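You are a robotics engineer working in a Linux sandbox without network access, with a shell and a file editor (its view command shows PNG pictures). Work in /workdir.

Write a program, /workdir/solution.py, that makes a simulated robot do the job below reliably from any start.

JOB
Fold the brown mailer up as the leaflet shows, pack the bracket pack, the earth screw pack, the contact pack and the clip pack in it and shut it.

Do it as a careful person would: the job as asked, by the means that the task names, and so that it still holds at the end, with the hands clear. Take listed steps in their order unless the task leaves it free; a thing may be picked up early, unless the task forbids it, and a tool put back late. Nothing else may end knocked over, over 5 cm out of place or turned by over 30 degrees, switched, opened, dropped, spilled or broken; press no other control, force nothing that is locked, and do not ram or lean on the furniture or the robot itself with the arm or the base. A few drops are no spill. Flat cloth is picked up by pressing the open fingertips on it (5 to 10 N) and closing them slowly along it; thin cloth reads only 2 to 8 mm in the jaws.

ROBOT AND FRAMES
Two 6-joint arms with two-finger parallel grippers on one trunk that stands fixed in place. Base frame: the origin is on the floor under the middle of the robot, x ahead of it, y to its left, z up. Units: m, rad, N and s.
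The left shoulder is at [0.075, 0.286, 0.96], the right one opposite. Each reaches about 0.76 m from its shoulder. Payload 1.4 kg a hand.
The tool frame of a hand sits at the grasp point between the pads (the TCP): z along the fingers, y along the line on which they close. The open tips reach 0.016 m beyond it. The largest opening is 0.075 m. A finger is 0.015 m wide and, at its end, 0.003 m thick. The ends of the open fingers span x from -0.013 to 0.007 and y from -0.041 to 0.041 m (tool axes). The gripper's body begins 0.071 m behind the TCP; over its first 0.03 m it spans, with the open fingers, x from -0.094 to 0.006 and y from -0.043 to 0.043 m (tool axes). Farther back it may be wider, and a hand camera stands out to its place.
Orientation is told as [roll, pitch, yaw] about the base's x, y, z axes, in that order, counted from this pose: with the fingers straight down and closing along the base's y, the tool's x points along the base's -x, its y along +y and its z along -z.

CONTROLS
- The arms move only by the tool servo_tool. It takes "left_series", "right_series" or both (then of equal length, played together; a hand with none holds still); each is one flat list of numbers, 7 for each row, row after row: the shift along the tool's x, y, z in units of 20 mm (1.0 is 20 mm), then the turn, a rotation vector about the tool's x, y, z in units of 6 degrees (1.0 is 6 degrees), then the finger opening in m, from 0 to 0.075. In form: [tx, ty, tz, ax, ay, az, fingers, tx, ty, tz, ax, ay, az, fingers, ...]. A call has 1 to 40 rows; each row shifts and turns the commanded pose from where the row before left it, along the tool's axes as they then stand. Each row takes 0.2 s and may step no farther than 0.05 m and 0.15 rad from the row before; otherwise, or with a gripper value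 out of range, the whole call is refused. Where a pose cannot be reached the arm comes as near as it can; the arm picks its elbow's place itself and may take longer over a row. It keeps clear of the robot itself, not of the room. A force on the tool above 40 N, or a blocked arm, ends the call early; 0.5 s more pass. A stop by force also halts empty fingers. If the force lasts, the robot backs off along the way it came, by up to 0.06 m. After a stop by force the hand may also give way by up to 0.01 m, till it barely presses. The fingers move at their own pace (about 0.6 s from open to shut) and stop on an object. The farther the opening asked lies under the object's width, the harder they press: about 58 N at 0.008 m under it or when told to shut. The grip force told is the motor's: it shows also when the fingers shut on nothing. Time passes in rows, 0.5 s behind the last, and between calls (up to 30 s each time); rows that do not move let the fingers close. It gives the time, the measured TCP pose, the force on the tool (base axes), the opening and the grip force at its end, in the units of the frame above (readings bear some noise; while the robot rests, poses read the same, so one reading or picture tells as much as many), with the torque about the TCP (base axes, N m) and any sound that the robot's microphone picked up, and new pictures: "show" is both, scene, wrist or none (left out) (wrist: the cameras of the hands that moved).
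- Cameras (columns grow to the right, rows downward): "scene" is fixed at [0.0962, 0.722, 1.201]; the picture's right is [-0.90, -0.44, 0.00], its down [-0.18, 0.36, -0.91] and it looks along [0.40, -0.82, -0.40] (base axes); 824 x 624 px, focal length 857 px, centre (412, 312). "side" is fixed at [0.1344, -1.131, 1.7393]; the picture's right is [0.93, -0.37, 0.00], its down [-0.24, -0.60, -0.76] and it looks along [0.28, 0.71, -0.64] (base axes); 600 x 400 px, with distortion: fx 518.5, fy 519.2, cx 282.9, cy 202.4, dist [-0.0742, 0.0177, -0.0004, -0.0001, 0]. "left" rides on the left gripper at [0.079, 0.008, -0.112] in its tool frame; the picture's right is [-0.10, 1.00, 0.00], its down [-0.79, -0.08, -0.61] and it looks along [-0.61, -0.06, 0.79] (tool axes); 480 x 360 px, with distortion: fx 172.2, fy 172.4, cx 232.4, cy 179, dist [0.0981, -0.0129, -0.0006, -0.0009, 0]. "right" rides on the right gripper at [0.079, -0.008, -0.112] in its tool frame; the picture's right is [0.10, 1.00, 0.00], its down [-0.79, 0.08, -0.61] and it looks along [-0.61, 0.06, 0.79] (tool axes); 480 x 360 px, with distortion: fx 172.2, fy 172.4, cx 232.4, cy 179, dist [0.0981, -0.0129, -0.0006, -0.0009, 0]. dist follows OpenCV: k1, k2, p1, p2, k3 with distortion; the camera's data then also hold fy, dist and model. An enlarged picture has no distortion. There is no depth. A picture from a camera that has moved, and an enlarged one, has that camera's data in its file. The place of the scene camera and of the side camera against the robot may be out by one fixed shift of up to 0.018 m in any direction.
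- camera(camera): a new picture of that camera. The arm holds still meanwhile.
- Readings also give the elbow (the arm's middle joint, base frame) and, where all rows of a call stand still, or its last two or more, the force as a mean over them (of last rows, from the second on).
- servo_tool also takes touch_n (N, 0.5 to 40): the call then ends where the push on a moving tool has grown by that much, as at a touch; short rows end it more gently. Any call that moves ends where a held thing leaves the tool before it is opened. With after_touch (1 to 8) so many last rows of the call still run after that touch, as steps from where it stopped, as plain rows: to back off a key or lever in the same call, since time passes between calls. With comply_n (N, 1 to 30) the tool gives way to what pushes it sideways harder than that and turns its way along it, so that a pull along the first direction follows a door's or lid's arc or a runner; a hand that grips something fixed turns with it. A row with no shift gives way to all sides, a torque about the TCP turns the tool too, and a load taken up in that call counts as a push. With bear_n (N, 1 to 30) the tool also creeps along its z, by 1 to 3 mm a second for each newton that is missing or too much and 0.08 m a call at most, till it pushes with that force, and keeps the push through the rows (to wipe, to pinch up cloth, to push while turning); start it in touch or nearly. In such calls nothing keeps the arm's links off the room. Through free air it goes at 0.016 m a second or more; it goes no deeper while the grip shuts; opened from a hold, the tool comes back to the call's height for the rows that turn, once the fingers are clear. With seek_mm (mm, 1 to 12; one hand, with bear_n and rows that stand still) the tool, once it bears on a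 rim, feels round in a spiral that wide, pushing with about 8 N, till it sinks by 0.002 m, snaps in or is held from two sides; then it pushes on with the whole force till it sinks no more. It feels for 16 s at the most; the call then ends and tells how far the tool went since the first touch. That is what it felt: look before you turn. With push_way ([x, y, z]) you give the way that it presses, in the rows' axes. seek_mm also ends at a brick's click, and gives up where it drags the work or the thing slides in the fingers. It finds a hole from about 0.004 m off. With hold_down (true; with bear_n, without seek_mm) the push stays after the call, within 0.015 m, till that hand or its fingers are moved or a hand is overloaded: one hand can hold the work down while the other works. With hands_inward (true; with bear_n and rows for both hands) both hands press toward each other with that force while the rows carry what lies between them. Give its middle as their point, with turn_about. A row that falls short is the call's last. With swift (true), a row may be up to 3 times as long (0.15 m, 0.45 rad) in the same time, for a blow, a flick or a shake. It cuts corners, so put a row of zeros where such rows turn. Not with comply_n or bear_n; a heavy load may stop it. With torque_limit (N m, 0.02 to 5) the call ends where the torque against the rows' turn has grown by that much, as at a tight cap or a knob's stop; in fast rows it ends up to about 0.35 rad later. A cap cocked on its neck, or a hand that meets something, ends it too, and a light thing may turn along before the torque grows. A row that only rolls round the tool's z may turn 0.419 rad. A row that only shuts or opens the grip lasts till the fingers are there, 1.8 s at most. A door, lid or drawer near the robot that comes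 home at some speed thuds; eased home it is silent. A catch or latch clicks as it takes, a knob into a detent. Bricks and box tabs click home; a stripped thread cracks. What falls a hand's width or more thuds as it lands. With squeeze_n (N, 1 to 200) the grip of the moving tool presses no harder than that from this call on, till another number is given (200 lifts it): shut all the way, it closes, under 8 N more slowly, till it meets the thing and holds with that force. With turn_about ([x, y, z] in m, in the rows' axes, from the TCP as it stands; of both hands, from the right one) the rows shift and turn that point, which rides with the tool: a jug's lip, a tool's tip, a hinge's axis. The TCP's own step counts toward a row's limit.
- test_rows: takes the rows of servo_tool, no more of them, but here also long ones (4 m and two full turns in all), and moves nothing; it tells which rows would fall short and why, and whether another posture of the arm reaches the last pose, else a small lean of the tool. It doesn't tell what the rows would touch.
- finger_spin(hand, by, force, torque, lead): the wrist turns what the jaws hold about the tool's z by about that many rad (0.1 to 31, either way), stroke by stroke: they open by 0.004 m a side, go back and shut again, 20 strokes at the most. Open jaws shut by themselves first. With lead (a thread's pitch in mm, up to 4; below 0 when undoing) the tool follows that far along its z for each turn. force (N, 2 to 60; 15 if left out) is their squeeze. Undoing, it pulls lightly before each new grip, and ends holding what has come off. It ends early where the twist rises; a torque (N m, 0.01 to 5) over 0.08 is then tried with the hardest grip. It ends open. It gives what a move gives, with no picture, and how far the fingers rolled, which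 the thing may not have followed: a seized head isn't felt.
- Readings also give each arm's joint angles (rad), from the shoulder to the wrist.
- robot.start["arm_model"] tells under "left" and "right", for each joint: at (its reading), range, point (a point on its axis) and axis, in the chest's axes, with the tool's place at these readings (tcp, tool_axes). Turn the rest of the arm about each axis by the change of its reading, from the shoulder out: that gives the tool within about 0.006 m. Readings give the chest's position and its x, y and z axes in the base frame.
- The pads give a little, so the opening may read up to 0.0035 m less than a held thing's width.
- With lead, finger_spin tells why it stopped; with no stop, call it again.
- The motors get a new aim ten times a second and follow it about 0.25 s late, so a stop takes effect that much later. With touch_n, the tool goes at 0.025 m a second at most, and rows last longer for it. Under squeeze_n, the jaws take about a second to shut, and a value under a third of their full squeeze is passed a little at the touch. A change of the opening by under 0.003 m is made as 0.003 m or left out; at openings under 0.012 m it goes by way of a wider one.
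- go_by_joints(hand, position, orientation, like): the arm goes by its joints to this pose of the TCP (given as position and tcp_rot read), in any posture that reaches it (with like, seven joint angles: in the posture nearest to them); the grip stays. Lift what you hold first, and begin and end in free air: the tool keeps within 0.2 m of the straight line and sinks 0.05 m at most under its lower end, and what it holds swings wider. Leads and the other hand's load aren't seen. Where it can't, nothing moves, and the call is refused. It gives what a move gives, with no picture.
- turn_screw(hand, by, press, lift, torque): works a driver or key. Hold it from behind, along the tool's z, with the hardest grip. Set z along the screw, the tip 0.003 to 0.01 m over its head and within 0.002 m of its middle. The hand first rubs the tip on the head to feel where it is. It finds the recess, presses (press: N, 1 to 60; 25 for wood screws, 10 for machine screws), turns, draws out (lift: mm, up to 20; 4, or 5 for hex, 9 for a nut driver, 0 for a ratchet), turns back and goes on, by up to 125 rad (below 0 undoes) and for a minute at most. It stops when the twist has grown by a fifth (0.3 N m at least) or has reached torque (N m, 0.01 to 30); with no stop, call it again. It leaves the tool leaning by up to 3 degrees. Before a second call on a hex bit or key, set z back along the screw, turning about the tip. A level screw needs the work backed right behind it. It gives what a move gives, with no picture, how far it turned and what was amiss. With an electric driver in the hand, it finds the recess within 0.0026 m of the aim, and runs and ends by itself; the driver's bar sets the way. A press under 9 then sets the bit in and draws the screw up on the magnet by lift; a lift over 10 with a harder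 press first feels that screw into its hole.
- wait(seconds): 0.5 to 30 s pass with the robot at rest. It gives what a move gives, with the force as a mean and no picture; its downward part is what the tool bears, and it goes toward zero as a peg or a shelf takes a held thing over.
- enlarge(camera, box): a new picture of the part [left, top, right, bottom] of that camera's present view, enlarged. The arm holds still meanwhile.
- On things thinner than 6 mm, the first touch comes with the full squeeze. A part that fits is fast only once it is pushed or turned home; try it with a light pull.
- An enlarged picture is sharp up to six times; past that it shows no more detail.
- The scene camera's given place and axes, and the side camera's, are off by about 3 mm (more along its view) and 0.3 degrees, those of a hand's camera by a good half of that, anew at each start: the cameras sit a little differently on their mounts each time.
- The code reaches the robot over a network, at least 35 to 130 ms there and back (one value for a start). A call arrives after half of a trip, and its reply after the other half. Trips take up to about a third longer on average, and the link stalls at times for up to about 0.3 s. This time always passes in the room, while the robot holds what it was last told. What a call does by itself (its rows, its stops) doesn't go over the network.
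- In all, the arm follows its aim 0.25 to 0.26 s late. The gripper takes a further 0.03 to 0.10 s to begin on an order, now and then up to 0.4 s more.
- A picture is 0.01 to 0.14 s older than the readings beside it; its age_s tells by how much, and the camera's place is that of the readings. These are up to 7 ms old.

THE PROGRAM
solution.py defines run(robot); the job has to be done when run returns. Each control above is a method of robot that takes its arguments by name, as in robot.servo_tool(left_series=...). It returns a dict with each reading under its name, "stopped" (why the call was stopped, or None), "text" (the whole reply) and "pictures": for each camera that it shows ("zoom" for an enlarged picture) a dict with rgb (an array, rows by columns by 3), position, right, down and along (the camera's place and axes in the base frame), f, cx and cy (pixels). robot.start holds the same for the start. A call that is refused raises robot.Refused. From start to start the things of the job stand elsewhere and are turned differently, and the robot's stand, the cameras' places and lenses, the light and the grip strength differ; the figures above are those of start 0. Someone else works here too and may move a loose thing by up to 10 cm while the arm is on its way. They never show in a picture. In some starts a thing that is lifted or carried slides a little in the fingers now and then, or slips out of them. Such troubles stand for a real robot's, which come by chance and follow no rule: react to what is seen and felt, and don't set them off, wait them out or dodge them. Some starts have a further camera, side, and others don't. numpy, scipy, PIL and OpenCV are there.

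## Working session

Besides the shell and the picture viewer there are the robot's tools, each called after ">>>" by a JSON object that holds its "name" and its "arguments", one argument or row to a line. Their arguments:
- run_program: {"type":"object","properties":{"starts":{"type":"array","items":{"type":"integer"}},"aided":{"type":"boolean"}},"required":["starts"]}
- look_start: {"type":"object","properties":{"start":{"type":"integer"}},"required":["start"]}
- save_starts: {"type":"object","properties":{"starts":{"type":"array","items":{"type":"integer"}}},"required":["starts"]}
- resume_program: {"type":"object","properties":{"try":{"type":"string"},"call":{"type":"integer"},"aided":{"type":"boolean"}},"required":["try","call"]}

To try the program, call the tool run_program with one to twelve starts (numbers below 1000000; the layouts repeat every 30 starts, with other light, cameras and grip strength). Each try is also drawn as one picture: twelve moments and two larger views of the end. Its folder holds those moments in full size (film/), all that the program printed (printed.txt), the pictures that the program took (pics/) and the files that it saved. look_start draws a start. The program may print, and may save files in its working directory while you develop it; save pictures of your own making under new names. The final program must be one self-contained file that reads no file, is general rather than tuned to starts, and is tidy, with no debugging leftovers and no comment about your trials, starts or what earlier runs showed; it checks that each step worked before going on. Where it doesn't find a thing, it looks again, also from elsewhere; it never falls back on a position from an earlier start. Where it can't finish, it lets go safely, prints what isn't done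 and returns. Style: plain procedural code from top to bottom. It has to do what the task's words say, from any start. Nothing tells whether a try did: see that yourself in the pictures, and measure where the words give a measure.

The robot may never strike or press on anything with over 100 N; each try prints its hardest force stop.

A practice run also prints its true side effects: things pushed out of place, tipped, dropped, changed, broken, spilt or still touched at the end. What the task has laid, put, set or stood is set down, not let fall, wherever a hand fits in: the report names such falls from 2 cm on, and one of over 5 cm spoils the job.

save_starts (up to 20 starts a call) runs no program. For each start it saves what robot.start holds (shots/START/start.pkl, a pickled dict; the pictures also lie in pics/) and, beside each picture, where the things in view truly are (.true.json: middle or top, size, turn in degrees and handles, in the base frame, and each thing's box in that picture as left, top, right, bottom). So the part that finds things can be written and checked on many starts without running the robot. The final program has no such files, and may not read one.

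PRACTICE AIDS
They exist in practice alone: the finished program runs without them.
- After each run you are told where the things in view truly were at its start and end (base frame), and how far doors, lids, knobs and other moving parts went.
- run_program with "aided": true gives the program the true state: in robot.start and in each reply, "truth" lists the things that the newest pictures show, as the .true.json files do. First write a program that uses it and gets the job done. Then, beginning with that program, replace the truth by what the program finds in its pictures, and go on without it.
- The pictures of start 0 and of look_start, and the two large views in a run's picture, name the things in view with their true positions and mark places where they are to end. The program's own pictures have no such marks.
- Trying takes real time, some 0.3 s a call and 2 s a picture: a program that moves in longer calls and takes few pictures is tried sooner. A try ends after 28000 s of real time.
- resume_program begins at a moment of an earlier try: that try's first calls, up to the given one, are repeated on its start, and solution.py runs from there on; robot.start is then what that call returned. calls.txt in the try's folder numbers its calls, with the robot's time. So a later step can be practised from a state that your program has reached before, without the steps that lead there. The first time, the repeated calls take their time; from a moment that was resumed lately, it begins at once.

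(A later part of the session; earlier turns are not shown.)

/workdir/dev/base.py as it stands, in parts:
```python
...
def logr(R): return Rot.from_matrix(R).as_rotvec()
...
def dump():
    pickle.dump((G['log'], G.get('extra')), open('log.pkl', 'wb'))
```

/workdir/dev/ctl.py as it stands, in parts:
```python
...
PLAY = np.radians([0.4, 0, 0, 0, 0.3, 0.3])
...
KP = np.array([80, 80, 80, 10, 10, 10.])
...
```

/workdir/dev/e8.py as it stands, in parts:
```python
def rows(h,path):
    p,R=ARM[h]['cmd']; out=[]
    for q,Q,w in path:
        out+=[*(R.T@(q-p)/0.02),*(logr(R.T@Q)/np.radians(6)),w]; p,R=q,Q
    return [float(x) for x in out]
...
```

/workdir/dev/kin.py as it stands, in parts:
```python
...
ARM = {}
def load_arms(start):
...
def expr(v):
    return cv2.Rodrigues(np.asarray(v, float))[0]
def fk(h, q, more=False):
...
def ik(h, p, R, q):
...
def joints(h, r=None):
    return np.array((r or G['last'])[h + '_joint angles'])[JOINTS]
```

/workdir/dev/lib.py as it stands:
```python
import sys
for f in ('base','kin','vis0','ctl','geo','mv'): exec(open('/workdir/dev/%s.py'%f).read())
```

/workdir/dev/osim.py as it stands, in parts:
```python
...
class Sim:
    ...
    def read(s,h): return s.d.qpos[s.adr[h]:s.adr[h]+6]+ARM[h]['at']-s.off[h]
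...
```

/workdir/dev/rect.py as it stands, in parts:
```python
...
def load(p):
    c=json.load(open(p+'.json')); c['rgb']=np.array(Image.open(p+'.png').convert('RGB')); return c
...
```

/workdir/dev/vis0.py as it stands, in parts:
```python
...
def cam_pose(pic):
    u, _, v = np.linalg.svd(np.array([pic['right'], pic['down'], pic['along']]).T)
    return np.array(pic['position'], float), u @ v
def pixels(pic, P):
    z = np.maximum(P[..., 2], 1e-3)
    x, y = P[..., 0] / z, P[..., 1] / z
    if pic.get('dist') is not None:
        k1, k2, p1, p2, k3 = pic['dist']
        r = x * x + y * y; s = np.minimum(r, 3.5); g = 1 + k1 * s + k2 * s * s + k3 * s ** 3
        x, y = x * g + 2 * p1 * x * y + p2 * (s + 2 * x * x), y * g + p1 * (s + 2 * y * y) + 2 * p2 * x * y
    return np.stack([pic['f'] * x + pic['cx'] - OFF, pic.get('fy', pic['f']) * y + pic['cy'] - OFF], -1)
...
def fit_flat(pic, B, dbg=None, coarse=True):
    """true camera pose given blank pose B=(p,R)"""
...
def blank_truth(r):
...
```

```bash
cd /workdir/dev; cat > /tmp/a.py <<'E'
exec(open('/workdir/dev/lib.py').read())
OUT={}
for st in (20,21,22):
    start,D=pickle.load(open('/workdir/runs/024_start%d/cal.pkl'%st,'rb')); load_arms(start)
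    B=blank_truth(start); rows=[]
    for d in D:
        h=d['h']; r=d['r']; q=ik(h,*read(h,r),joints(h,r))[0]; qc=ik(h,*d['cmd'],q)[0]
        e=dict(h=h,q=q,qj=joints(h,r),qc=qc,s=d['s'],F=r[h+'_contact_force'],T=r[h+'_wrist_torque'],f=d.get('f',0))
        if 'truth' in d: B=blank_truth(d)
        if 'pic' in d:
            pic=d['pic']; cp,cR,res,n,H=fit_flat(pic,B); t0,T0=read(h,r); p0,R0=cam_pose(pic)
            e.update(cp=cp,cR=cR,res=res,n=n,H=H,mp=T0.T@(p0-t0),mR=T0.T@R0,B=B)
        rows.append(e)
    OUT[st]=(start['arm_model'],start['chest position'],rows)
    for h in ('left','right'):
        R=[e for e in rows if e['h']==h and not e['f']]
        E=np.array([e['qc']-e['q'] for e in R])*1000; S=np.array([e['s'] for e in R])
        print(st,h)
        for j in range(6):
            A=np.c_[S[:,j],np.ones(len(S))]; x=np.linalg.lstsq(A,E[:,j],rcond=None)[0]; print('  j%d band %.1f off %.1f res %.1f'%(j+1,*x,np.std(E[:,j]-A@x)),end='')
        print(); print('  fits',np.round([e['res'] for e in rows if e['h']==h and 'res' in e],1))
pickle.dump(OUT,open('/tmp/cal.pkl','wb'))
E
python /tmp/a.py
```

```text
20 left
  j1 band 7.1 off -0.4 res 2.3  j2 band 30.9 off -3.3 res 5.5  j3 band 19.1 off -5.8 res 5.0  j4 band 35.9 off 1.2 res 10.3  j5 band 26.4 off -0.8 res 5.5  j6 band 22.5 off 0.3 res 7.8
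  fits [0.2 0.2 0.1 0.1 0.3 0.2 0.1 0.1 0.1 0.1 0.1 0.1 0.3 0.2 0.2 0.2 0.1 0.2 0.1 0.1 0.3 0.2 0.1 0.1 0.1 0.2 0.1 0.1 0.1 0.1 0.1 0.1 0.1 0.1 0.1 0.1 0.1 0.1 0.1]
20 right
  j1 band 6.0 off 3.2 res 3.9  j2 band 32.4 off -6.7 res 7.6  j3 band 16.7 off 17.9 res 12.4  j4 band 32.7 off -0.5 res 16.2  j5 band 24.5 off -6.4 res 7.0  j6 band 26.1 off -4.7 res 13.0
  fits [0.1 0.2 0.1 0.1 0.1 0.1 0.1 0.1 0.1 0.1 0.1 0.1 0.1 0.1 0.1 0.1 0.1 0.1 0.1 0.1 0.1 0.1 0.1 0.1 0.2 0.2 0.2 0.2 0.2 0.1 0.1 0.1 0.1 0.1 0.1 0.1 0.1 0.1 0.1]
21 left
  j1 band 7.4 off -1.3 res 3.1  j2 band 26.2 off -6.1 res 5.4  j3 band 17.9 off -1.2 res 5.2  j4 band 34.0 off -0.4 res 9.6  j5 band 24.9 off -1.1 res 5.7  j6 band 23.8 off -2.1 res 8.2
  fits [0.2 0.2 0.1 0.1 0.2 0.2 0.1 0.1 0.1 0.1 0.1 0.1 0.1 0.1 0.1 0.1 0.1 0.1 0.1 0.1 0.1 0.1 0.2 0.2 0.1 0.1 0.1 0.1 0.2 0.1 0.1 0.1 0.1 0.1 0.1 0.1 0.1 0.1 0.2]
21 right
  j1 band 6.2 off 5.0 res 1.8  j2 band 30.6 off 0.6 res 5.9  j3 band 17.9 off 16.8 res 8.1  j4 band 28.9 off -5.5 res 10.1  j5 band 22.9 off -9.2 res 7.1  j6 band 20.5 off 2.3 res 8.2
  fits [0.1 0.1 0.1 0.2 0.1 0.1 0.2 0.2 0.1 0.1 0.3 0.3 0.2 0.3 0.2 0.1 0.1 0.1 0.2 0.2 0.2 0.2 0.3 0.2 0.2 0.2 0.2 0.2 0.2 0.2 0.2 0.2 0.1 0.2 0.1 0.1 0.1 0.1 0.2]
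22 left
  j1 band 5.2 off -1.4 res 2.8  j2 band 30.9 off -7.2 res 8.4  j3 band 14.4 off 0.7 res 14.9  j4 band 34.8 off 1.6 res 15.8  j5 band 25.2 off 0.2 res 7.3  j6 band 25.1 off -1.7 res 8.5
  fits [0.2 0.2 0.1 0.1 0.1 0.1 0.1 0.1 0.1 0.2 0.1 0.1 0.2 0.2 0.1 0.1 0.2 0.2 0.1 0.2 0.1 0.2 0.1 0.1 0.2 0.2 0.2 0.2 0.2 0.1 0.1 0.1 0.2 0.1 0.2 0.2 0.1 0.1 0.1]
22 right
  j1 band 6.9 off 6.0 res 2.7  j2 band 28.4 off -10.0 res 5.2  j3 band 17.4 off -4.9 res 5.8  j4 band 31.3 off -4.9 res 8.7  j5 band 23.7 off -5.5 res 6.9  j6 band 25.5 off -3.4 res 7.9
  fits [0.1 0.1 0.1 0.1 0.1 0.1 0.1 0.  0.3 0.2 0.3 0.3 0.1 0.1 0.1 0.2 0.1 0.1 0.2 0.2 0.2 0.2 0.2 0.2 0.3 0.2 0.2 0.1 0.2 0.1 0.1 0.1 0.1 0.1 0.1 0.1 0.1 0.1 0.1]
```

```bash
cd /workdir/dev; cat > /tmp/b.py <<'E'
exec(open('/workdir/dev/lib.py').read())
OUT=pickle.load(open('/tmp/cal.pkl','rb'))
import matplotlib
E
python -c "import matplotlib" 2>&1; cat > /tmp/b.py <<'E'
exec(open('/workdir/dev/lib.py').read())
OUT=pickle.load(open('/tmp/cal.pkl','rb'))
am,ch,rows=OUT[21]; load_arms({'arm_model':am,'chest position':ch})
R=[e for e in rows if e['h']=='left' and not e['f']]
for a,b in zip(R,R[1:]):
    print(' | '.join('%5.0f %4.0f'%(1000*(b['q']-a['q'])[j],1000*(b['qc']-b['q'])[j]) for j in range(6)),'  q',np.round(b['q'][1:5],1), 'qj-q',np.round(1000*(b['qj']-b['q'])).astype(int))
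E
python /tmp/b.py; python - <<'E'
import pickle
s,D=pickle.load(open('/workdir/runs/024_start21/cal.pkl','rb')); print(D[3]['r'])
E
```

```text
Traceback (most recent call last):
  File "<string>", line 1, in <module>
    import matplotlib
ModuleNotFoundError: No module named 'matplotlib'
   -5  -10 |   -27  -32 |    25    5 |   -26   29 |   -25  -23 |   -54  -18   q [0.5 2.  0.3 1.8] qj-q [ 0  1  1 -1  0  1]
   -2   -9 |    -3  -31 |     2   16 |     8   24 |   -23  -20 |    17   23   q [0.4 2.  0.3 1.7] qj-q [ 0  1 -1  2  0  1]
  101    7 |  -222  -23 |   233   14 |  -199  -46 |  -524  -20 |  1329   47   q [0.2 2.2 0.1 1.2] qj-q [ 1  2 -2  1 -3 -1]
   81    5 |   -26  -29 |    32   21 |   -28  -29 |    46   35 |    79   22   q [0.2 2.3 0.1 1.3] qj-q [-1 -1  2  0  1  0]
  -51   -7 |    80   19 |   -24  -26 |   -72  -33 |   -70  -41 |   -40  -22   q [0.3 2.2 0.  1.2] qj-q [ 1 -1  0 -1  2  2]
 -120  -10 |   653   25 | -1097  -13 |   939   43 |   135   23 |  -978  -37   q [0.9 1.1 1.  1.3] qj-q [ 2  0 -1  1  1  1]
   22    8 |    11   28 |   -23  -12 |    34   15 |     6  -12 |    17   23   q [0.9 1.1 1.  1.3] qj-q [ 0  2 -4  2  0 -1]
  -19   -7 |    38   27 |   -83  -10 |    63   24 |    24   25 |    14   16   q [1.  1.  1.1 1.4] qj-q [ 0  0  2 -1  1  1]
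  246    6 |  -949  -25 |  1190   21 |  -436  -34 |   369   27 |  -405  -26   q [0.  2.2 0.6 1.7] qj-q [ 0  1 -1  1  1 -1]
   14    8 |    19   14 |    41   16 |   -60  -29 |    53   21 |    29   20   q [0.1 2.3 0.6 1.8] qj-q [ 0  1 -1  2  1  1]
  -32   -5 |    62   16 |    -1  -25 |   -19  -17 |    12   18 |    10   15   q [0.1 2.3 0.6 1.8] qj-q [1 0 0 1 0 0]
 -296   -7 |   731   23 |  -906  -24 |   389   38 |  -462  -29 |   665   27   q [0.8 1.4 0.9 1.3] qj-q [ 0 -1  0  0  1 -1]
   15    8 |   -66  -35 |    90   17 |   -73  -30 |    13   21 |    81   15   q [0.8 1.5 0.9 1.3] qj-q [0 1 1 0 0 0]
  -22  -11 |    33   28 |   -50  -23 |    11   41 |    -9  -22 |   -43  -26   q [0.8 1.4 0.9 1.3] qj-q [ 0  2 -2  2 -1  0]
  299    7 |  -570  -31 |  1070   20 | -1081  -53 |   -14  -20 |  -863  -31   q [ 0.2  2.5 -0.2  1.3] qj-q [ 1  1  0 -1  1  1]
  -23   -9 |    54    6 |    34   17 |   -99  -38 |   -27  -26 |   -54  -17   q [ 0.3  2.5 -0.3  1.3] qj-q [-1 -1  1  0 -2  1]
  -46   -7 |   -59  -30 |    15   15 |    -1   36 |   -57  -28 |    33   26   q [ 0.2  2.5 -0.3  1.2] qj-q [ 0 -1  0  1  0  0]
 -106  -14 |   314   20 |  -567  -17 |   578   34 |  -187  -29 |   843   24   q [0.5 2.  0.3 1. ] qj-q [-1  1  0  0 -1  0]
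   -6  -12 |    -4  -34 |    64   10 |   -68  -46 |   -18  -23 |     5  -24   q [0.5 2.  0.2 1. ] qj-q [ 0  1 -2  2  0  0]
    5   -3 |   162   22 |  -195  -27 |    93   52 |   -39  -26 |   -29  -19   q [0.7 1.8 0.3 1. ] qj-q [1 0 0 0 1 1]
   20    6 |  -339  -32 |   358   21 |  -183  -27 |   195   29 |   569   37   q [0.4 2.2 0.1 1.2] qj-q [ 1 -1  1 -1  2  1]
   10    6 |   -15  -30 |    14   18 |     7   28 |    44   22 |    62   16   q [0.4 2.2 0.1 1.2] qj-q [ 1 -1 -1  0 -1  2]
    5    6 |    38   14 |    45   13 |   -95  -45 |   -39  -29 |    24   17   q [0.4 2.2 0.  1.2] qj-q [0 1 0 0 0 0]
  -80  -10 |   241   25 |  -668  -17 |   221   38 |   339   24 |  -164  -21   q [0.6 1.6 0.3 1.5] qj-q [ 0  1 -1  1  0  0]
   37    4 |    48   23 |   -56  -17 |    32   24 |    53   23 |   -47  -21   q [0.7 1.5 0.3 1.6] qj-q [ 1  0  1 -1  0  0]
   -2  -10 |    13   23 |    30   25 |   -11  -37 |   -27  -27 |    13   17   q [0.7 1.5 0.3 1.6] qj-q [ 0  1  0  0 -1  0]
 -136   -8 |   -63   25 |     8  -24 |   609   35 |  -675  -25 |  -600  -26   q [0.6 1.6 0.9 0.9] qj-q [ 1  3 -2  1 -1  1]
   10   10 |     0  -42 |    22   17 |    -4  -30 |   -13  -16 |   -14   -8   q [0.6 1.6 0.9 0.9] qj-q [ 1  1  1  0  2 -1]
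   26    5 |   -43  -33 |    53   16 |   -10   14 |    54   32 |   -39  -26   q [0.6 1.6 0.9 0.9] qj-q [-1  2 -4  3 -1 -2]
 -149   -9 |    28  -38 |   -97   21 |   -35  -27 |   165   15 | -1299  -43   q [0.6 1.5 0.8 1.1] qj-q [0 0 1 0 1 2]
  -55   -0 |    61   10 |     3   26 |   -37  -42 |   -75  -36 |  -112  -22   q [0.7 1.5 0.8 1. ] qj-q [ 1 -2  1 -2 -1  1]
   40    4 |    77   23 |  -132  -14 |   105   41 |    64   26 |    17   16   q [0.8 1.4 0.9 1.1] qj-q [ 0 -2  1 -2  0  1]
  -89  -10 |  -108  -35 |   380   16 |   -99  -24 |  -310  -23 |   763   22   q [0.6 1.8 0.8 0.8] qj-q [ 0  1 -1  0 -1  0]
  -13  -12 |   -12  -36 |    45   18 |   -48  -30 |   -10  -19 |    17   14   q [0.6 1.8 0.8 0.8] qj-q [ 1 -1  2 -2 -1  0]
   25    5 |   -37  -32 |    69    9 |   -60  -21 |    22   25 |    37   16   q [0.6 1.9 0.7 0.8] qj-q [ 0  1 -1  2  0 -1]
{'left_position': [0.3486, 0.0572, 0.862], 'left_tcp_rot': [-0.628, -0.137, 0.292], 'left_contact_force': [4.2, -1.4, -1.4], 'left_wrist_torque': [0.1, -0.03, -0.01], 'left_gripper_width': 0.0499, 'left_grasp_force': 0.0, 'left_joint angles': [0.463, 0.227, 0.0, 2.234, 0.14, 1.208, 0.81], 'left_elbow': [0.131, 0.2651, 1.2173], "left joints allow a turn about the tool's z of": [2.967, -1.222]}
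```

```bash
cd /workdir/dev; cat > /tmp/c.py <<'E'
exec(open('/workdir/dev/lib.py').read())
from scipy.optimize import least_squares
OUT=pickle.load(open('/tmp/cal.pkl','rb'))
def grav(h,q):
    p,R,J,pt=fk(h,q,True); ax=J[3:].T
    ms=[(1,1.2,(pt[1]+pt[2])/2),(2,1.0,(pt[2]+pt[3])/2),(3,0.45,(pt[3]+pt[4])/2),(4,0.4,p+R@[-.044,0,-.17]),(5,0.75,p+R@[-.035,0,-.095])]
    return np.array([sum(np.cross(c-pt[j],[0,0,-9.81*m])@ax[j] for k,m,c in ms if k>=j) for j in range(6)])
def fit(st,h,feat,sig,loaded=False,show=False):
    am,ch,rows=OUT[st]; load_arms({'arm_model':am,'chest position':ch})
    R=[e for e in rows if e['h']==h and 'cp' in e and (loaded or not e['f'])]
    for e in R:
        e['g']=grav(h,e['q']); C=np.linalg.inv(e['H'])*.3+np.diag([3e-4]*3+[1e-3]*3)**2; e['L']=np.linalg.cholesky(np.linalg.inv(C)).T
        e['X']=feat(e)
    n=R[0]['X'].shape[1]
    def pose(x,e):
        t,T=fk(h,e['q']+e['X']@x[:n]); return t,T,t+T@(e['mp']+x[n:n+3])+x[n+6:n+9],T@e['mR']@expr(x[n+3:n+6])
    def f(x):
        o=[]
        for e in R:
            t,T,p,Q=pose(x,e); o.append(e['L']@np.r_[p-e['cp'],logr(e['cR'].T@Q)])
        return np.r_[np.concatenate(o),x/np.r_[sig,[.003]*3,[.005]*3,[.002]*3]]
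    S=least_squares(f,np.zeros(n+9),loss='soft_l1',x_scale=.01); x=S.x
    E=[]
    for e in R:
        t,T,p,Q=pose(x,e); loc=Q.T@(t+x[n+6:n+9]+T@[0,0,.016]-p); E.append((p+Q@loc-(e['cp']+e['cR']@loc))*1000)
    E=np.array(E); print(st,h,'rms %.2f'%np.sqrt(np.mean(S.fun**2)),'tip',np.median(np.abs(E),0).round(1)*1.5,np.abs(E).max(0).round(1),'x',(x[:n]*1000).round(0).astype(int),'mount',(x[n:]*1000).round(1))
    return R,E,x
if __name__=='__main__':
  I=np.eye(6)
  for st in (20,21,22):
    for h in ('left','right'):
        fit(st,h,lambda e:I,[.04]*6)
        fit(st,h,lambda e:np.c_[I,I*e['s'],(I*e['g'])[:,1:]],[.04]*6+[.01]*6+[.02]*5)
E
python /tmp/c.py
```

```text
20 left rms 3.65 tip [1.35 0.9  1.65] [2.6 4.9 3.7] x [  3 -10  16  25  13  -7] mount [ 2.5 -0.2 -1.9 -0.8  2.2  3.2  8.2 -5.2 -0.4]
20 left rms 1.95 tip [0.6  0.45 0.6 ] [1.2 3.6 2.9] x [  0  -6  -1  26  12 -10  -3  -3   0  -3  -2  -2   0   1   7   9  -6] mount [ 3.  -0.4 -0.3  0.1  2.4  2.8  6.  -4.7  0.8]
20 right rms 3.93 tip [1.2  1.65 3.15] [2.9 2.8 5. ] x [ -5  -1   2 -45  25 -12] mount [ -0.3   1.7  -0.3   1.6  -0.7  -4.8 -14.5   5.8   0.8]
20 right rms 3.22 tip [0.9 1.2 3.3] [2.4 2.8 5.2] x [ -4 -15  13 -48  31 -14  -2  -3  -2  -2  -5  -2   1  -1  14 -16 -10] mount [ -0.3   1.1  -0.8  -3.8   2.   -1.1 -13.9   7.3  -1.4]
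21 left rms 2.99 tip [0.6  1.35 1.2 ] [2.2 3.3 1.9] x [  9 -15  15   8  33  43] mount [-1.8 -0.6  1.5 -2.2 -1.7 -1.   3.3 -1.1 -1.8]
21 left rms 1.92 tip [0.75 0.45 0.6 ] [1.4 1.4 1.7] x [  4 -16  14   7  30  37  -3  -2  -2  -5  -2  -3   1  -1   6   4  29] mount [-0.3 -0.8  1.3 -2.  -0.9 -2.   2.7 -2.7 -1.1]
21 right rms 2.76 tip [1.35 1.2  1.05] [3.3 3.5 2.3] x [ -1 -10   7   2  25  -5] mount [ 1.5  1.9 -2.9  1.5 -3.3 -3.2  0.6  6.3 -5. ]
21 right rms 1.70 tip [0.9  0.75 0.75] [2.7 3.1 1.6] x [  0 -18  12   4  28  -4  -3  -3  -1  -1  -3  -3   1  -2   5  -1   6] mount [ 0.   1.6 -1.4  0.8 -1.1 -1.5 -1.2  4.8 -5.7]
22 left rms 6.63 tip [1.05 1.05 0.9 ] [15.   8.2 19.6] x [  0 -16   9 -42  14  35] mount [  0.6  -2.5  -3.2  -3.1   1.8   3.1 -13.2  -2.2  -2.9]
22 left rms 5.84 tip [0.75 0.75 1.05] [14.9  6.3 18.1] x [ -3 -22  -2 -49  11  32  -2  -1   0  -3  -2  -4   0   3   2  10  -3] mount [  1.8  -2.8  -2.7  -1.    2.4   1.7 -12.4  -3.6  -1.8]
22 right rms 3.47 tip [1.05 1.2  2.25] [2.1 2.4 3.9] x [-18   7   6  47 -61 -11] mount [ 2.3  2.5  0.5 -4.6 -4.9 -1.9 16.2 -4.  -2. ]
22 right rms 2.45 tip [0.75 0.75 0.75] [1.2 2.3 3.9] x [-16  10 -11  46 -60  -9  -3  -3  -1  -2  -2  -3   0   3   3   7   1] mount [ 1.4  2.7  2.1 -4.6 -4.3 -1.6 15.1 -5.6 -1.3]
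```

```bash
cd /workdir/dev; cat > /tmp/d.py <<'E'
exec(open('/tmp/c.py').read().split('def fit')[0])
def fit(st,h,ws,tr,loaded=False,B=np.array([3,2,1,3,2.5,3])*1e-3,K=np.array([0,0,1,5,5,5])*1e-3,off=.04):
    am,ch,rows=OUT[st]; load_arms({'arm_model':am,'chest position':ch})
    R=[e for e in rows if e['h']==h and 'cp' in e and (loaded or not e['f'])]
    for e in R:
        e['g']=grav(h,e['q']); C=np.linalg.inv(e['H'])*.3+np.diag([3e-4]*3+[1e-3]*3)**2; e['L']=np.linalg.cholesky(np.linalg.inv(C)).T
    def pose(x,e):
        t,T=fk(h,e['q']+x[:6]-B*e['s']+K*e['g']); T=T@expr(x[15:18]); t=t+x[12:15]; return t,T,t+T@(e['mp']+x[6:9]),T@e['mR']@expr(x[9:12])
    def f(x):
        o=[]
        for e in R:
            t,T,p,Q=pose(x,e); o.append(e['L']@np.r_[p-e['cp'],logr(e['cR'].T@Q)])
        return np.r_[np.concatenate(o),x/np.r_[[off]*6,[.002]*3,[.003]*3,[ws]*3,[tr]*3]]
    S=least_squares(f,np.zeros(18),loss='soft_l1',x_scale=.01); x=S.x; E=[]
    for e in R:
        t,T,p,Q=pose(x,e); loc=Q.T@(t+T@[0,0,.016]-p); E.append((p+Q@loc-(e['cp']+e['cR']@loc))*1000)
    E=np.array(E); print(st,h[0],'med %.2f'%np.median(np.abs(S.fun)),'tip',(np.median(np.abs(E),0)*1.5).round(1),'off',(x[:6]*1000).round(0).astype(int),'mount',(x[6:12]*1000).round(1),'ws',(x[12:15]*1000).round(1),'tr',(x[15:]*1000).round(0))
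    return x,R
if __name__=='__main__':
  for st in (20,21,22):
    for h in ('left','right'):
        fit(st,h,.02,1e-5); fit(st,h,1e-5,.05); fit(st,h,.02,.05)
E
python /tmp/d.py
```

```text
20 l med 1.28 tip [1.3 0.8 0.9] off [ -1  -4   2  23  12 -10] mount [ 3.  -0.9 -0.8  1.   2.2  3.3] ws [ 6.5 -4.5  1.2] tr [-0.  0.  0.]
20 l med 1.36 tip [1.3 1.6 1. ] off [  0  10 -25  33  11  -5] mount [ 0.4  0.1  0.1 -0.2 -0.6  0.1] ws [ 0. -0.  0.] tr [-4.  3.  5.]
20 l med 1.24 tip [1.3 0.8 0.9] off [-1 -4  2 23 11 -3] mount [ 3.1 -0.2 -0.7 -0.  -0.6  0.1] ws [ 6.5 -4.4  1.3] tr [-5.  1.  8.]
20 r med 1.80 tip [1.2 1.7 3. ] off [ -6  -4   1 -47  25 -15] mount [ 0.1  1.3 -1.4 -2.1 -1.3 -2.9] ws [-13.6   7.8   0.3] tr [ 0. -0. -0.]
20 r med 2.64 tip [1.6 2.3 3.2] off [ 13 -21  37 -65  25  19] mount [ 1.5  3.1 -4.4 -0.2  1.6 -0.2] ws [-0.  0. -0.] tr [ 14.  -4. -21.]
20 r med 1.79 tip [1.2 1.8 3. ] off [ -6  -4   1 -47  25  -1] mount [-0.1  0.4 -1.6 -0.6  0.6 -0.3] ws [-13.5   7.8   0.2] tr [  3.  -2. -14.]
21 l med 1.08 tip [0.8 0.7 0.8] off [ 6 -7  6  3 32 39] mount [-0.4 -0.8  1.6 -2.7 -2.1 -1.9] ws [ 2.6 -1.9  0.4] tr [ 0. -0. -0.]
21 l med 1.18 tip [0.6 0.8 0.8] off [ 7 -1 -6  9 32 32] mount [-1.5 -1.4  2.1 -0.  -0.4 -0.3] ws [ 0. -0.  0.] tr [ 3. -2. -8.]
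21 l med 1.04 tip [0.8 0.7 0.8] off [ 6 -7  6  3 32 32] mount [-0.7 -1.4  1.4  0.  -0.4 -0.4] ws [ 2.6 -1.9  0.4] tr [ 3. -3. -7.]
21 r med 1.04 tip [0.9 0.8 0.7] off [ 0 -5 -6  2 28 -5] mount [ 0.3  1.5 -0.8  0.6 -0.4 -0.7] ws [-2.   4.5 -3.6] tr [ 0.  0. -0.]
21 r med 1.24 tip [0.7 1.1 0.9] off [ 8  0 -4 -3 29 12] mount [0.4 1.3 1.2 0.4 0.6 0.4] ws [-0.  0. -0.] tr [  2.  -3. -12.]
21 r med 1.03 tip [0.9 0.8 0.7] off [ 0 -5 -6  2 28  7] mount [ 0.3  0.9 -0.7  0.1  0.5  0.2] ws [-2.1  4.5 -3.6] tr [  1.   0. -12.]
22 l med 1.16 tip [0.8 0.6 1. ] off [ -3 -15   4 -47  13  33] mount [ 2.  -2.9 -2.7 -2.   2.1  1.5] ws [-13.2  -3.1  -1.5] tr [-0. -0.  0.]
22 l med 2.16 tip [1.8 1.8 1.9] off [  9 -38  48 -67  17  47] mount [ 3.6 -5.2 -2.8  0.1 -0.7 -0.3] ws [-0. -0. -0.] tr [-5. -7.  4.]
22 l med 1.15 tip [0.8 0.6 1. ] off [ -3 -15   4 -47  13  35] mount [ 1.8 -2.5 -2.8 -0.3 -0.6 -0.5] ws [-13.1  -3.1  -1.5] tr [-3. -2.  2.]
22 r med 1.10 tip [0.5 0.8 0.7] off [-15   2  -3  52 -58  -7] mount [ 1.2  2.7  2.4 -4.9 -2.1 -1.3] ws [15.4 -6.4 -3.5] tr [ 0. -0. -0.]
22 r med 2.21 tip [1.8 1.3 1.9] off [-36  33 -45  57 -63 -15] mount [-0.7 -0.5  3.  -0.2 -0.   0.1] ws [ 0. -0. -0.] tr [ 2.  5. -9.]
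22 r med 0.99 tip [0.5 0.8 0.7] off [-15   2  -3  52 -58  11] mount [0.6 1.6 2.  0.2 0.2 0.6] ws [15.5 -6.4 -3.5] tr [  3.  -6. -18.]
```

```bash
cd /workdir/dev; cat > /tmp/e.py <<'E'
exec(open('/tmp/d.py').read().split("if __name__")[0])
for st,h in ((21,'left'),(21,'right'),(22,'left'),(22,'right'),(20,'left')):
    x,R=fit(st,h,.02,1e-5)
    a=ARM[h]; print('  tip err at start pose',((fk(h,a['at']+x[:6])[0]+x[12:15]-fk(h,a['at'])[0])*1000).round(1))
    if st!=21: continue
    for e in OUT[st][2]:
        if e['h']!=h or not e['f']: continue
        T=e['cR']@expr(-x[9:12])@e['mR'].T; t=e['cp']-T@(e['mp']+x[6:9])-x[12:15]
        q=ik(h,t,T,e['q'])[0]; g=grav(h,e['q'])
        tipz=min((t+x[12:15]+T@[xx,s*.0265,.016])[2] for s in (-1,1) for xx in (-.008,.004))
        print(e['f'],'dq',(1000*(q-e['q']-x[:6])).round(0).astype(int),'tau',(-KP*(e['qc']-e['q'])).round(1),'g',g.round(1),'F',e['F'],'z %.1f'%(1000*(tipz-.74)), 'zmodel %.1f'%(1000*(tipz-.74-t[2]+fk(h,e['q']+x[:6])[0][2])))
E
python /tmp/e.py
```

```text
21 l med 1.08 tip [0.8 0.7 0.8] off [ 6 -7  6  3 32 39] mount [-0.4 -0.8  1.6 -2.7 -2.1 -1.9] ws [ 2.6 -1.9  0.4] tr [ 0. -0. -0.]
  tip err at start pose [2.2 0.7 0.3]
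3 dq [ 2 -5  9  0 -7  4] tau [ 0.6 -4.9 -1.8  0.9 -0.8  0.3] g [ 0.  10.4  4.4  0.3  0.3 -0. ] F [-3.7, 1.3, 13.1] z 3.4 zmodel 2.5
10 dq [  2  -7   8   0 -10   5] tau [ 0.6 -7.5 -3.1  0.8 -1.4  0.5] g [ 0.  10.3  4.4  0.3  0.3 -0. ] F [-4.1, 0.8, 18.5] z 2.9 zmodel 1.0
20 dq [  2 -17  12  -5 -13   7] tau [  0.7 -10.8  -5.2   0.6  -2.4   0.7] g [ 0.  10.4  4.3  0.3  0.3 -0. ] F [-3.3, 0.7, 30.0] z 2.8 zmodel -2.8
28 dq [  1 -23   5  -5 -16   8] tau [  0.7 -13.4  -6.4   0.6  -3.2   0.8] g [ 0.  10.3  4.3  0.3  0.3 -0. ] F [-3.3, -0.3, 36.6] z 2.9 zmodel -6.8
10 dq [ 2 -9 12 -3 -9  6] tau [ 0.7 -7.5 -3.   0.8 -1.4  0.5] g [ 0.  10.3  4.4  0.3  0.3 -0. ] F [-2.8, 1.6, 20.7] z 3.3 zmodel 1.1
3 dq [  9   5 -13  21  19   8] tau [ 1.1 -4.8 -1.9  0.3  0.6 -0.2] g [ 0.   7.6  3.8  0.8 -0.1  0. ] F [-5.5, 1.6, 19.9] z 4.5 zmodel 4.5
10 dq [ 0 -1 -2  6 13 -4] tau [ 1.2 -7.3 -3.5 -0.4  0.8 -0.3] g [ 0.   7.5  3.8  0.8 -0.1  0. ] F [-4.3, 2.7, 24.8] z 4.0 zmodel 3.3
20 dq [  5 -10 -18   9  23   5] tau [  0.9 -10.   -5.6  -1.4   1.1  -0.4] g [ 0.   7.5  3.7  0.8 -0.1  0. ] F [-4.6, 1.4, 31.7] z 4.2 zmodel -3.7
28 dq [ -3 -16  -7  -6  19  -4] tau [  0.8 -12.8  -7.5  -2.2   1.2  -0.5] g [ 0.   7.5  3.6  0.8 -0.1  0. ] F [-2.7, 2.2, 37.7] z 3.7 zmodel -5.1
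10 dq [ 0 -3  0  5 13 -4] tau [ 0.7 -7.3 -3.6 -0.4  0.7 -0.2] g [ 0.   7.5  3.8  0.8 -0.1  0. ] F [-4.9, 4.3, 26.1] z 4.2 zmodel 3.2
3 dq [ -6   7  -5   0  -7 -13] tau [-0.7 -3.9 -2.7 -0.4  0.4 -0.1] g [ 0.  12.3  5.4  1.  -0.  -0. ] F [-0.8, 2.1, 6.0] z 4.4 zmodel 6.7
10 dq [-6  3 -8  3 -2 -6] tau [-0.6 -7.7 -4.9 -1.4  0.4 -0.1] g [ 0.  12.3  5.4  1.  -0.  -0. ] F [0.9, 0.0, 14.9] z 4.5 zmodel 3.9
20 dq [ -7  -1 -14  -9  -1  -8] tau [ -0.6 -13.1  -7.9  -2.8   0.5  -0. ] g [ 0.  12.3  5.3  1.  -0.  -0. ] F [3.7, -0.4, 21.4] z 4.0 zmodel -2.3
28 dq [-7  1  5 -3 -1  2] tau [-0.6 -2.  -1.3  0.2  0.2 -0.2] g [ 0.  12.2  5.3  1.  -0.  -0. ] F [-1.7, -0.6, 4.1] z 3.0 zmodel 4.8
10 dq [-5 -3  4 -7  2  1] tau [-0.6 -8.2 -5.1 -1.2  0.5 -0.2] g [ 0.  12.2  5.3  1.  -0.  -0. ] F [-4.1, 1.5, 13.2] z 4.5 zmodel 3.1
21 r med 1.04 tip [0.9 0.8 0.7] off [ 0 -5 -6  2 28 -5] mount [ 0.3  1.5 -0.8  0.6 -0.4 -0.7] ws [-2.   4.5 -3.6] tr [ 0.  0. -0.]
  tip err at start pose [ 1.3  1.1 -1.6]
3 dq [-7 -4  8  2 -6 -3] tau [-0.9 -5.1 -3.1  0.2 -0.5  0.2] g [ 0.  11.1  4.7  0.4  0.3 -0. ] F [-1.9, -1.7, 10.3] z 0.9 zmodel 0.6
10 dq [ -7  -6   8   0 -10  -2] tau [-0.8 -8.  -4.5  0.1 -1.1  0.4] g [ 0.  11.1  4.7  0.4  0.3 -0. ] F [-1.0, -0.8, 14.7] z 0.9 zmodel -0.5
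20 dq [ -7  -8   7   1 -16  -2] tau [ -0.9 -12.   -6.7  -0.1  -2.    0.6] g [ 0.  11.1  4.6  0.4  0.3 -0. ] F [-2.2, -0.4, 26.6] z 0.6 zmodel -2.7
28 dq [ -6 -21   3  -2 -18   0] tau [ -0.9 -14.5  -8.1  -0.2  -2.8   0.7] g [ 0.  11.   4.6  0.3  0.2 -0. ] F [-2.0, -0.8, 32.9] z 0.7 zmodel -9.3
10 dq [-7 -7 10  0 -9 -2] tau [-0.8 -7.9 -4.7  0.1 -1.1  0.4] g [ 0.  11.1  4.7  0.4  0.3 -0. ] F [1.0, -0.7, 18.4] z 0.7 zmodel -0.9
3 dq [-3 -6  2 10  5 -5] tau [-1.  -5.4 -3.4  0.2  0.8 -0.4] g [ 0.   8.   3.9  0.8 -0.1  0. ] F [-3.9, -3.6, 19.3] z 3.2 zmodel 2.0
10 dq [-2 -7  1  6  6 -4] tau [-1.2 -8.1 -5.  -0.6  1.  -0.5] g [ 0.   8.   3.9  0.8 -0.1  0. ] F [-2.5, -2.5, 22.2] z 3.1 zmodel 1.0
20 dq [ -9 -21   6 -17   3 -12] tau [ -1.  -11.   -7.1  -1.5   1.3  -0.6] g [ 0.   8.   3.8  0.8 -0.1  0. ] F [-0.5, -1.9, 29.7] z 1.9 zmodel -6.3
28 dq [  5 -16 -21   6  17  10] tau [ -1.3 -14.   -9.   -2.4   1.5  -0.7] g [ 0.   8.   3.8  0.8 -0.1  0. ] F [-0.8, -1.6, 36.5] z 3.2 zmodel -7.6
10 dq [-5 -7  1  6  6 -3] tau [-1.3 -8.1 -5.1 -0.6  0.9 -0.4] g [ 0.   8.   3.9  0.8 -0.1  0. ] F [-2.4, -3.6, 25.8] z 3.1 zmodel 1.0
3 dq [-4  3 -6  8 -5  1] tau [-0.7 -4.3 -4.6 -0.4  0.1 -0. ] g [ 0.  12.9  5.6  1.  -0.  -0. ] F [1.2, 0.1, 6.8] z 3.9 zmodel 4.9
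10 dq [-4  2 -9  1 -7 -1] tau [-0.8 -8.3 -6.9 -1.5  0.2 -0. ] g [ 0.  12.9  5.6  1.  -0.  -0. ] F [2.2, 1.9, 12.5] z 3.6 zmodel 1.9
20 dq [ -1  -3 -14  -7  -4   1] tau [ -0.7 -14.   -9.8  -2.9   0.2  -0.1] g [ 0.  12.9  5.5  1.  -0.  -0. ] F [1.9, 1.1, 20.6] z 3.5 zmodel -4.2
28 dq [-2 -2  6  1 -1  6] tau [-0.6 -2.  -1.3  0.2 -0.2  0.2] g [ 0.  12.8  5.6  1.  -0.  -0. ] F [-4.7, -1.3, 3.4] z 2.7 zmodel 3.9
10 dq [ -8  -6   7 -15  -6  -7] tau [-0.1 -9.9 -4.5 -1.3  0.1 -0.2] g [ 0.  12.6  5.5  1.  -0.1 -0. ] F [-4.8, -2.9, 17.0] z 3.2 zmodel 0.5
22 l med 1.16 tip [0.8 0.6 1. ] off [ -3 -15   4 -47  13  33] mount [ 2.  -2.9 -2.7 -2.   2.1  1.5] ws [-13.2  -3.1  -1.5] tr [-0. -0.  0.]
  tip err at start pose [-2.6 -7.4  0.8]
22 r med 1.10 tip [0.5 0.8 0.7] off [-15   2  -3  52 -58  -7] mount [ 1.2  2.7  2.4 -4.9 -2.1 -1.3] ws [15.4 -6.4 -3.5] tr [ 0. -0. -0.]
  tip err at start pose [ 3.  -7.8  0.2]
20 l med 1.28 tip [1.3 0.8 0.9] off [ -1  -4   2  23  12 -10] mount [ 3.  -0.9 -0.8  1.   2.2  3.3] ws [ 6.5 -4.5  1.2] tr [-0.  0.  0.]
  tip err at start pose [2.8 1.  2.6]
```

```bash
cd /workdir/dev
cat > /tmp/f.py <<'E'
exec(open('/workdir/dev/lib.py').read())
ims=[]
for st in (20,21,22,5,6,7):
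    s=pickle.load(open('/workdir/shots/%d/start.pkl'%st,'rb'))
    for h in ('left',):
        pic=s['pictures'][h]; t,T=read(h,s); p,R=cam_pose(pic); w=s[h+'_gripper_width']
        print(st,h,(T.T@(p-t)*1000).round(1),(T.T@R[:,2]).round(3),round(pic['f'],1),pic['rgb'].shape,pic.get('dist'),w)
        im=cv2.resize(pic['rgb'][90:290,120:350,::-1],None,fx=2,fy=2,interpolation=cv2.INTER_CUBIC)
        for sd in (-1,1):
            for c in ((.004,0,.016),(-.008,0,.016),(.004,.003,.016),(-.008,.003,.016)):
                uv=pixels(pic,((t+T@[c[0],sd*(w/2+c[1]),c[2]])-p)@R); cv2.circle(im,tuple(int(x) for x in (uv-[120,90]+.5)*2),1,(0,0,255),-1)
        ims.append(im)
cv2.imwrite('/tmp/l.png',np.vstack([np.hstack(ims[:3]),np.hstack(ims[3:])]))
E
python /tmp/f.py
```

```text
20 left [  79.3    8.2 -111.4] [-0.611 -0.059  0.79 ] 172.2 (360, 480, 3) [ 0.0981 -0.0129 -0.0006 -0.0009  0.    ] 0.075
21 left [  79.1    6.9 -111.3] [-0.609 -0.06   0.791] 172.2 (360, 480, 3) [ 0.0981 -0.0129 -0.0006 -0.0009  0.    ] 0.075
22 left [  78.2    7.2 -111.1] [-0.608 -0.059  0.792] 172.2 (360, 480, 3) [ 0.0981 -0.0129 -0.0006 -0.0009  0.    ] 0.075
5 left [  78.7    8.3 -111.5] [-0.61  -0.059  0.79 ] 172.2 (360, 480, 3) [ 0.0981 -0.0129 -0.0006 -0.0009  0.    ] 0.075
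6 left [  78.8    7.1 -111.5] [-0.608 -0.058  0.791] 172.2 (360, 480, 3) [ 0.0981 -0.0129 -0.0006 -0.0009  0.    ] 0.0749
7 left [  79.3    8.4 -111.5] [-0.608 -0.062  0.791] 172.2 (360, 480, 3) [ 0.0981 -0.0129 -0.0006 -0.0009  0.    ] 0.075
```

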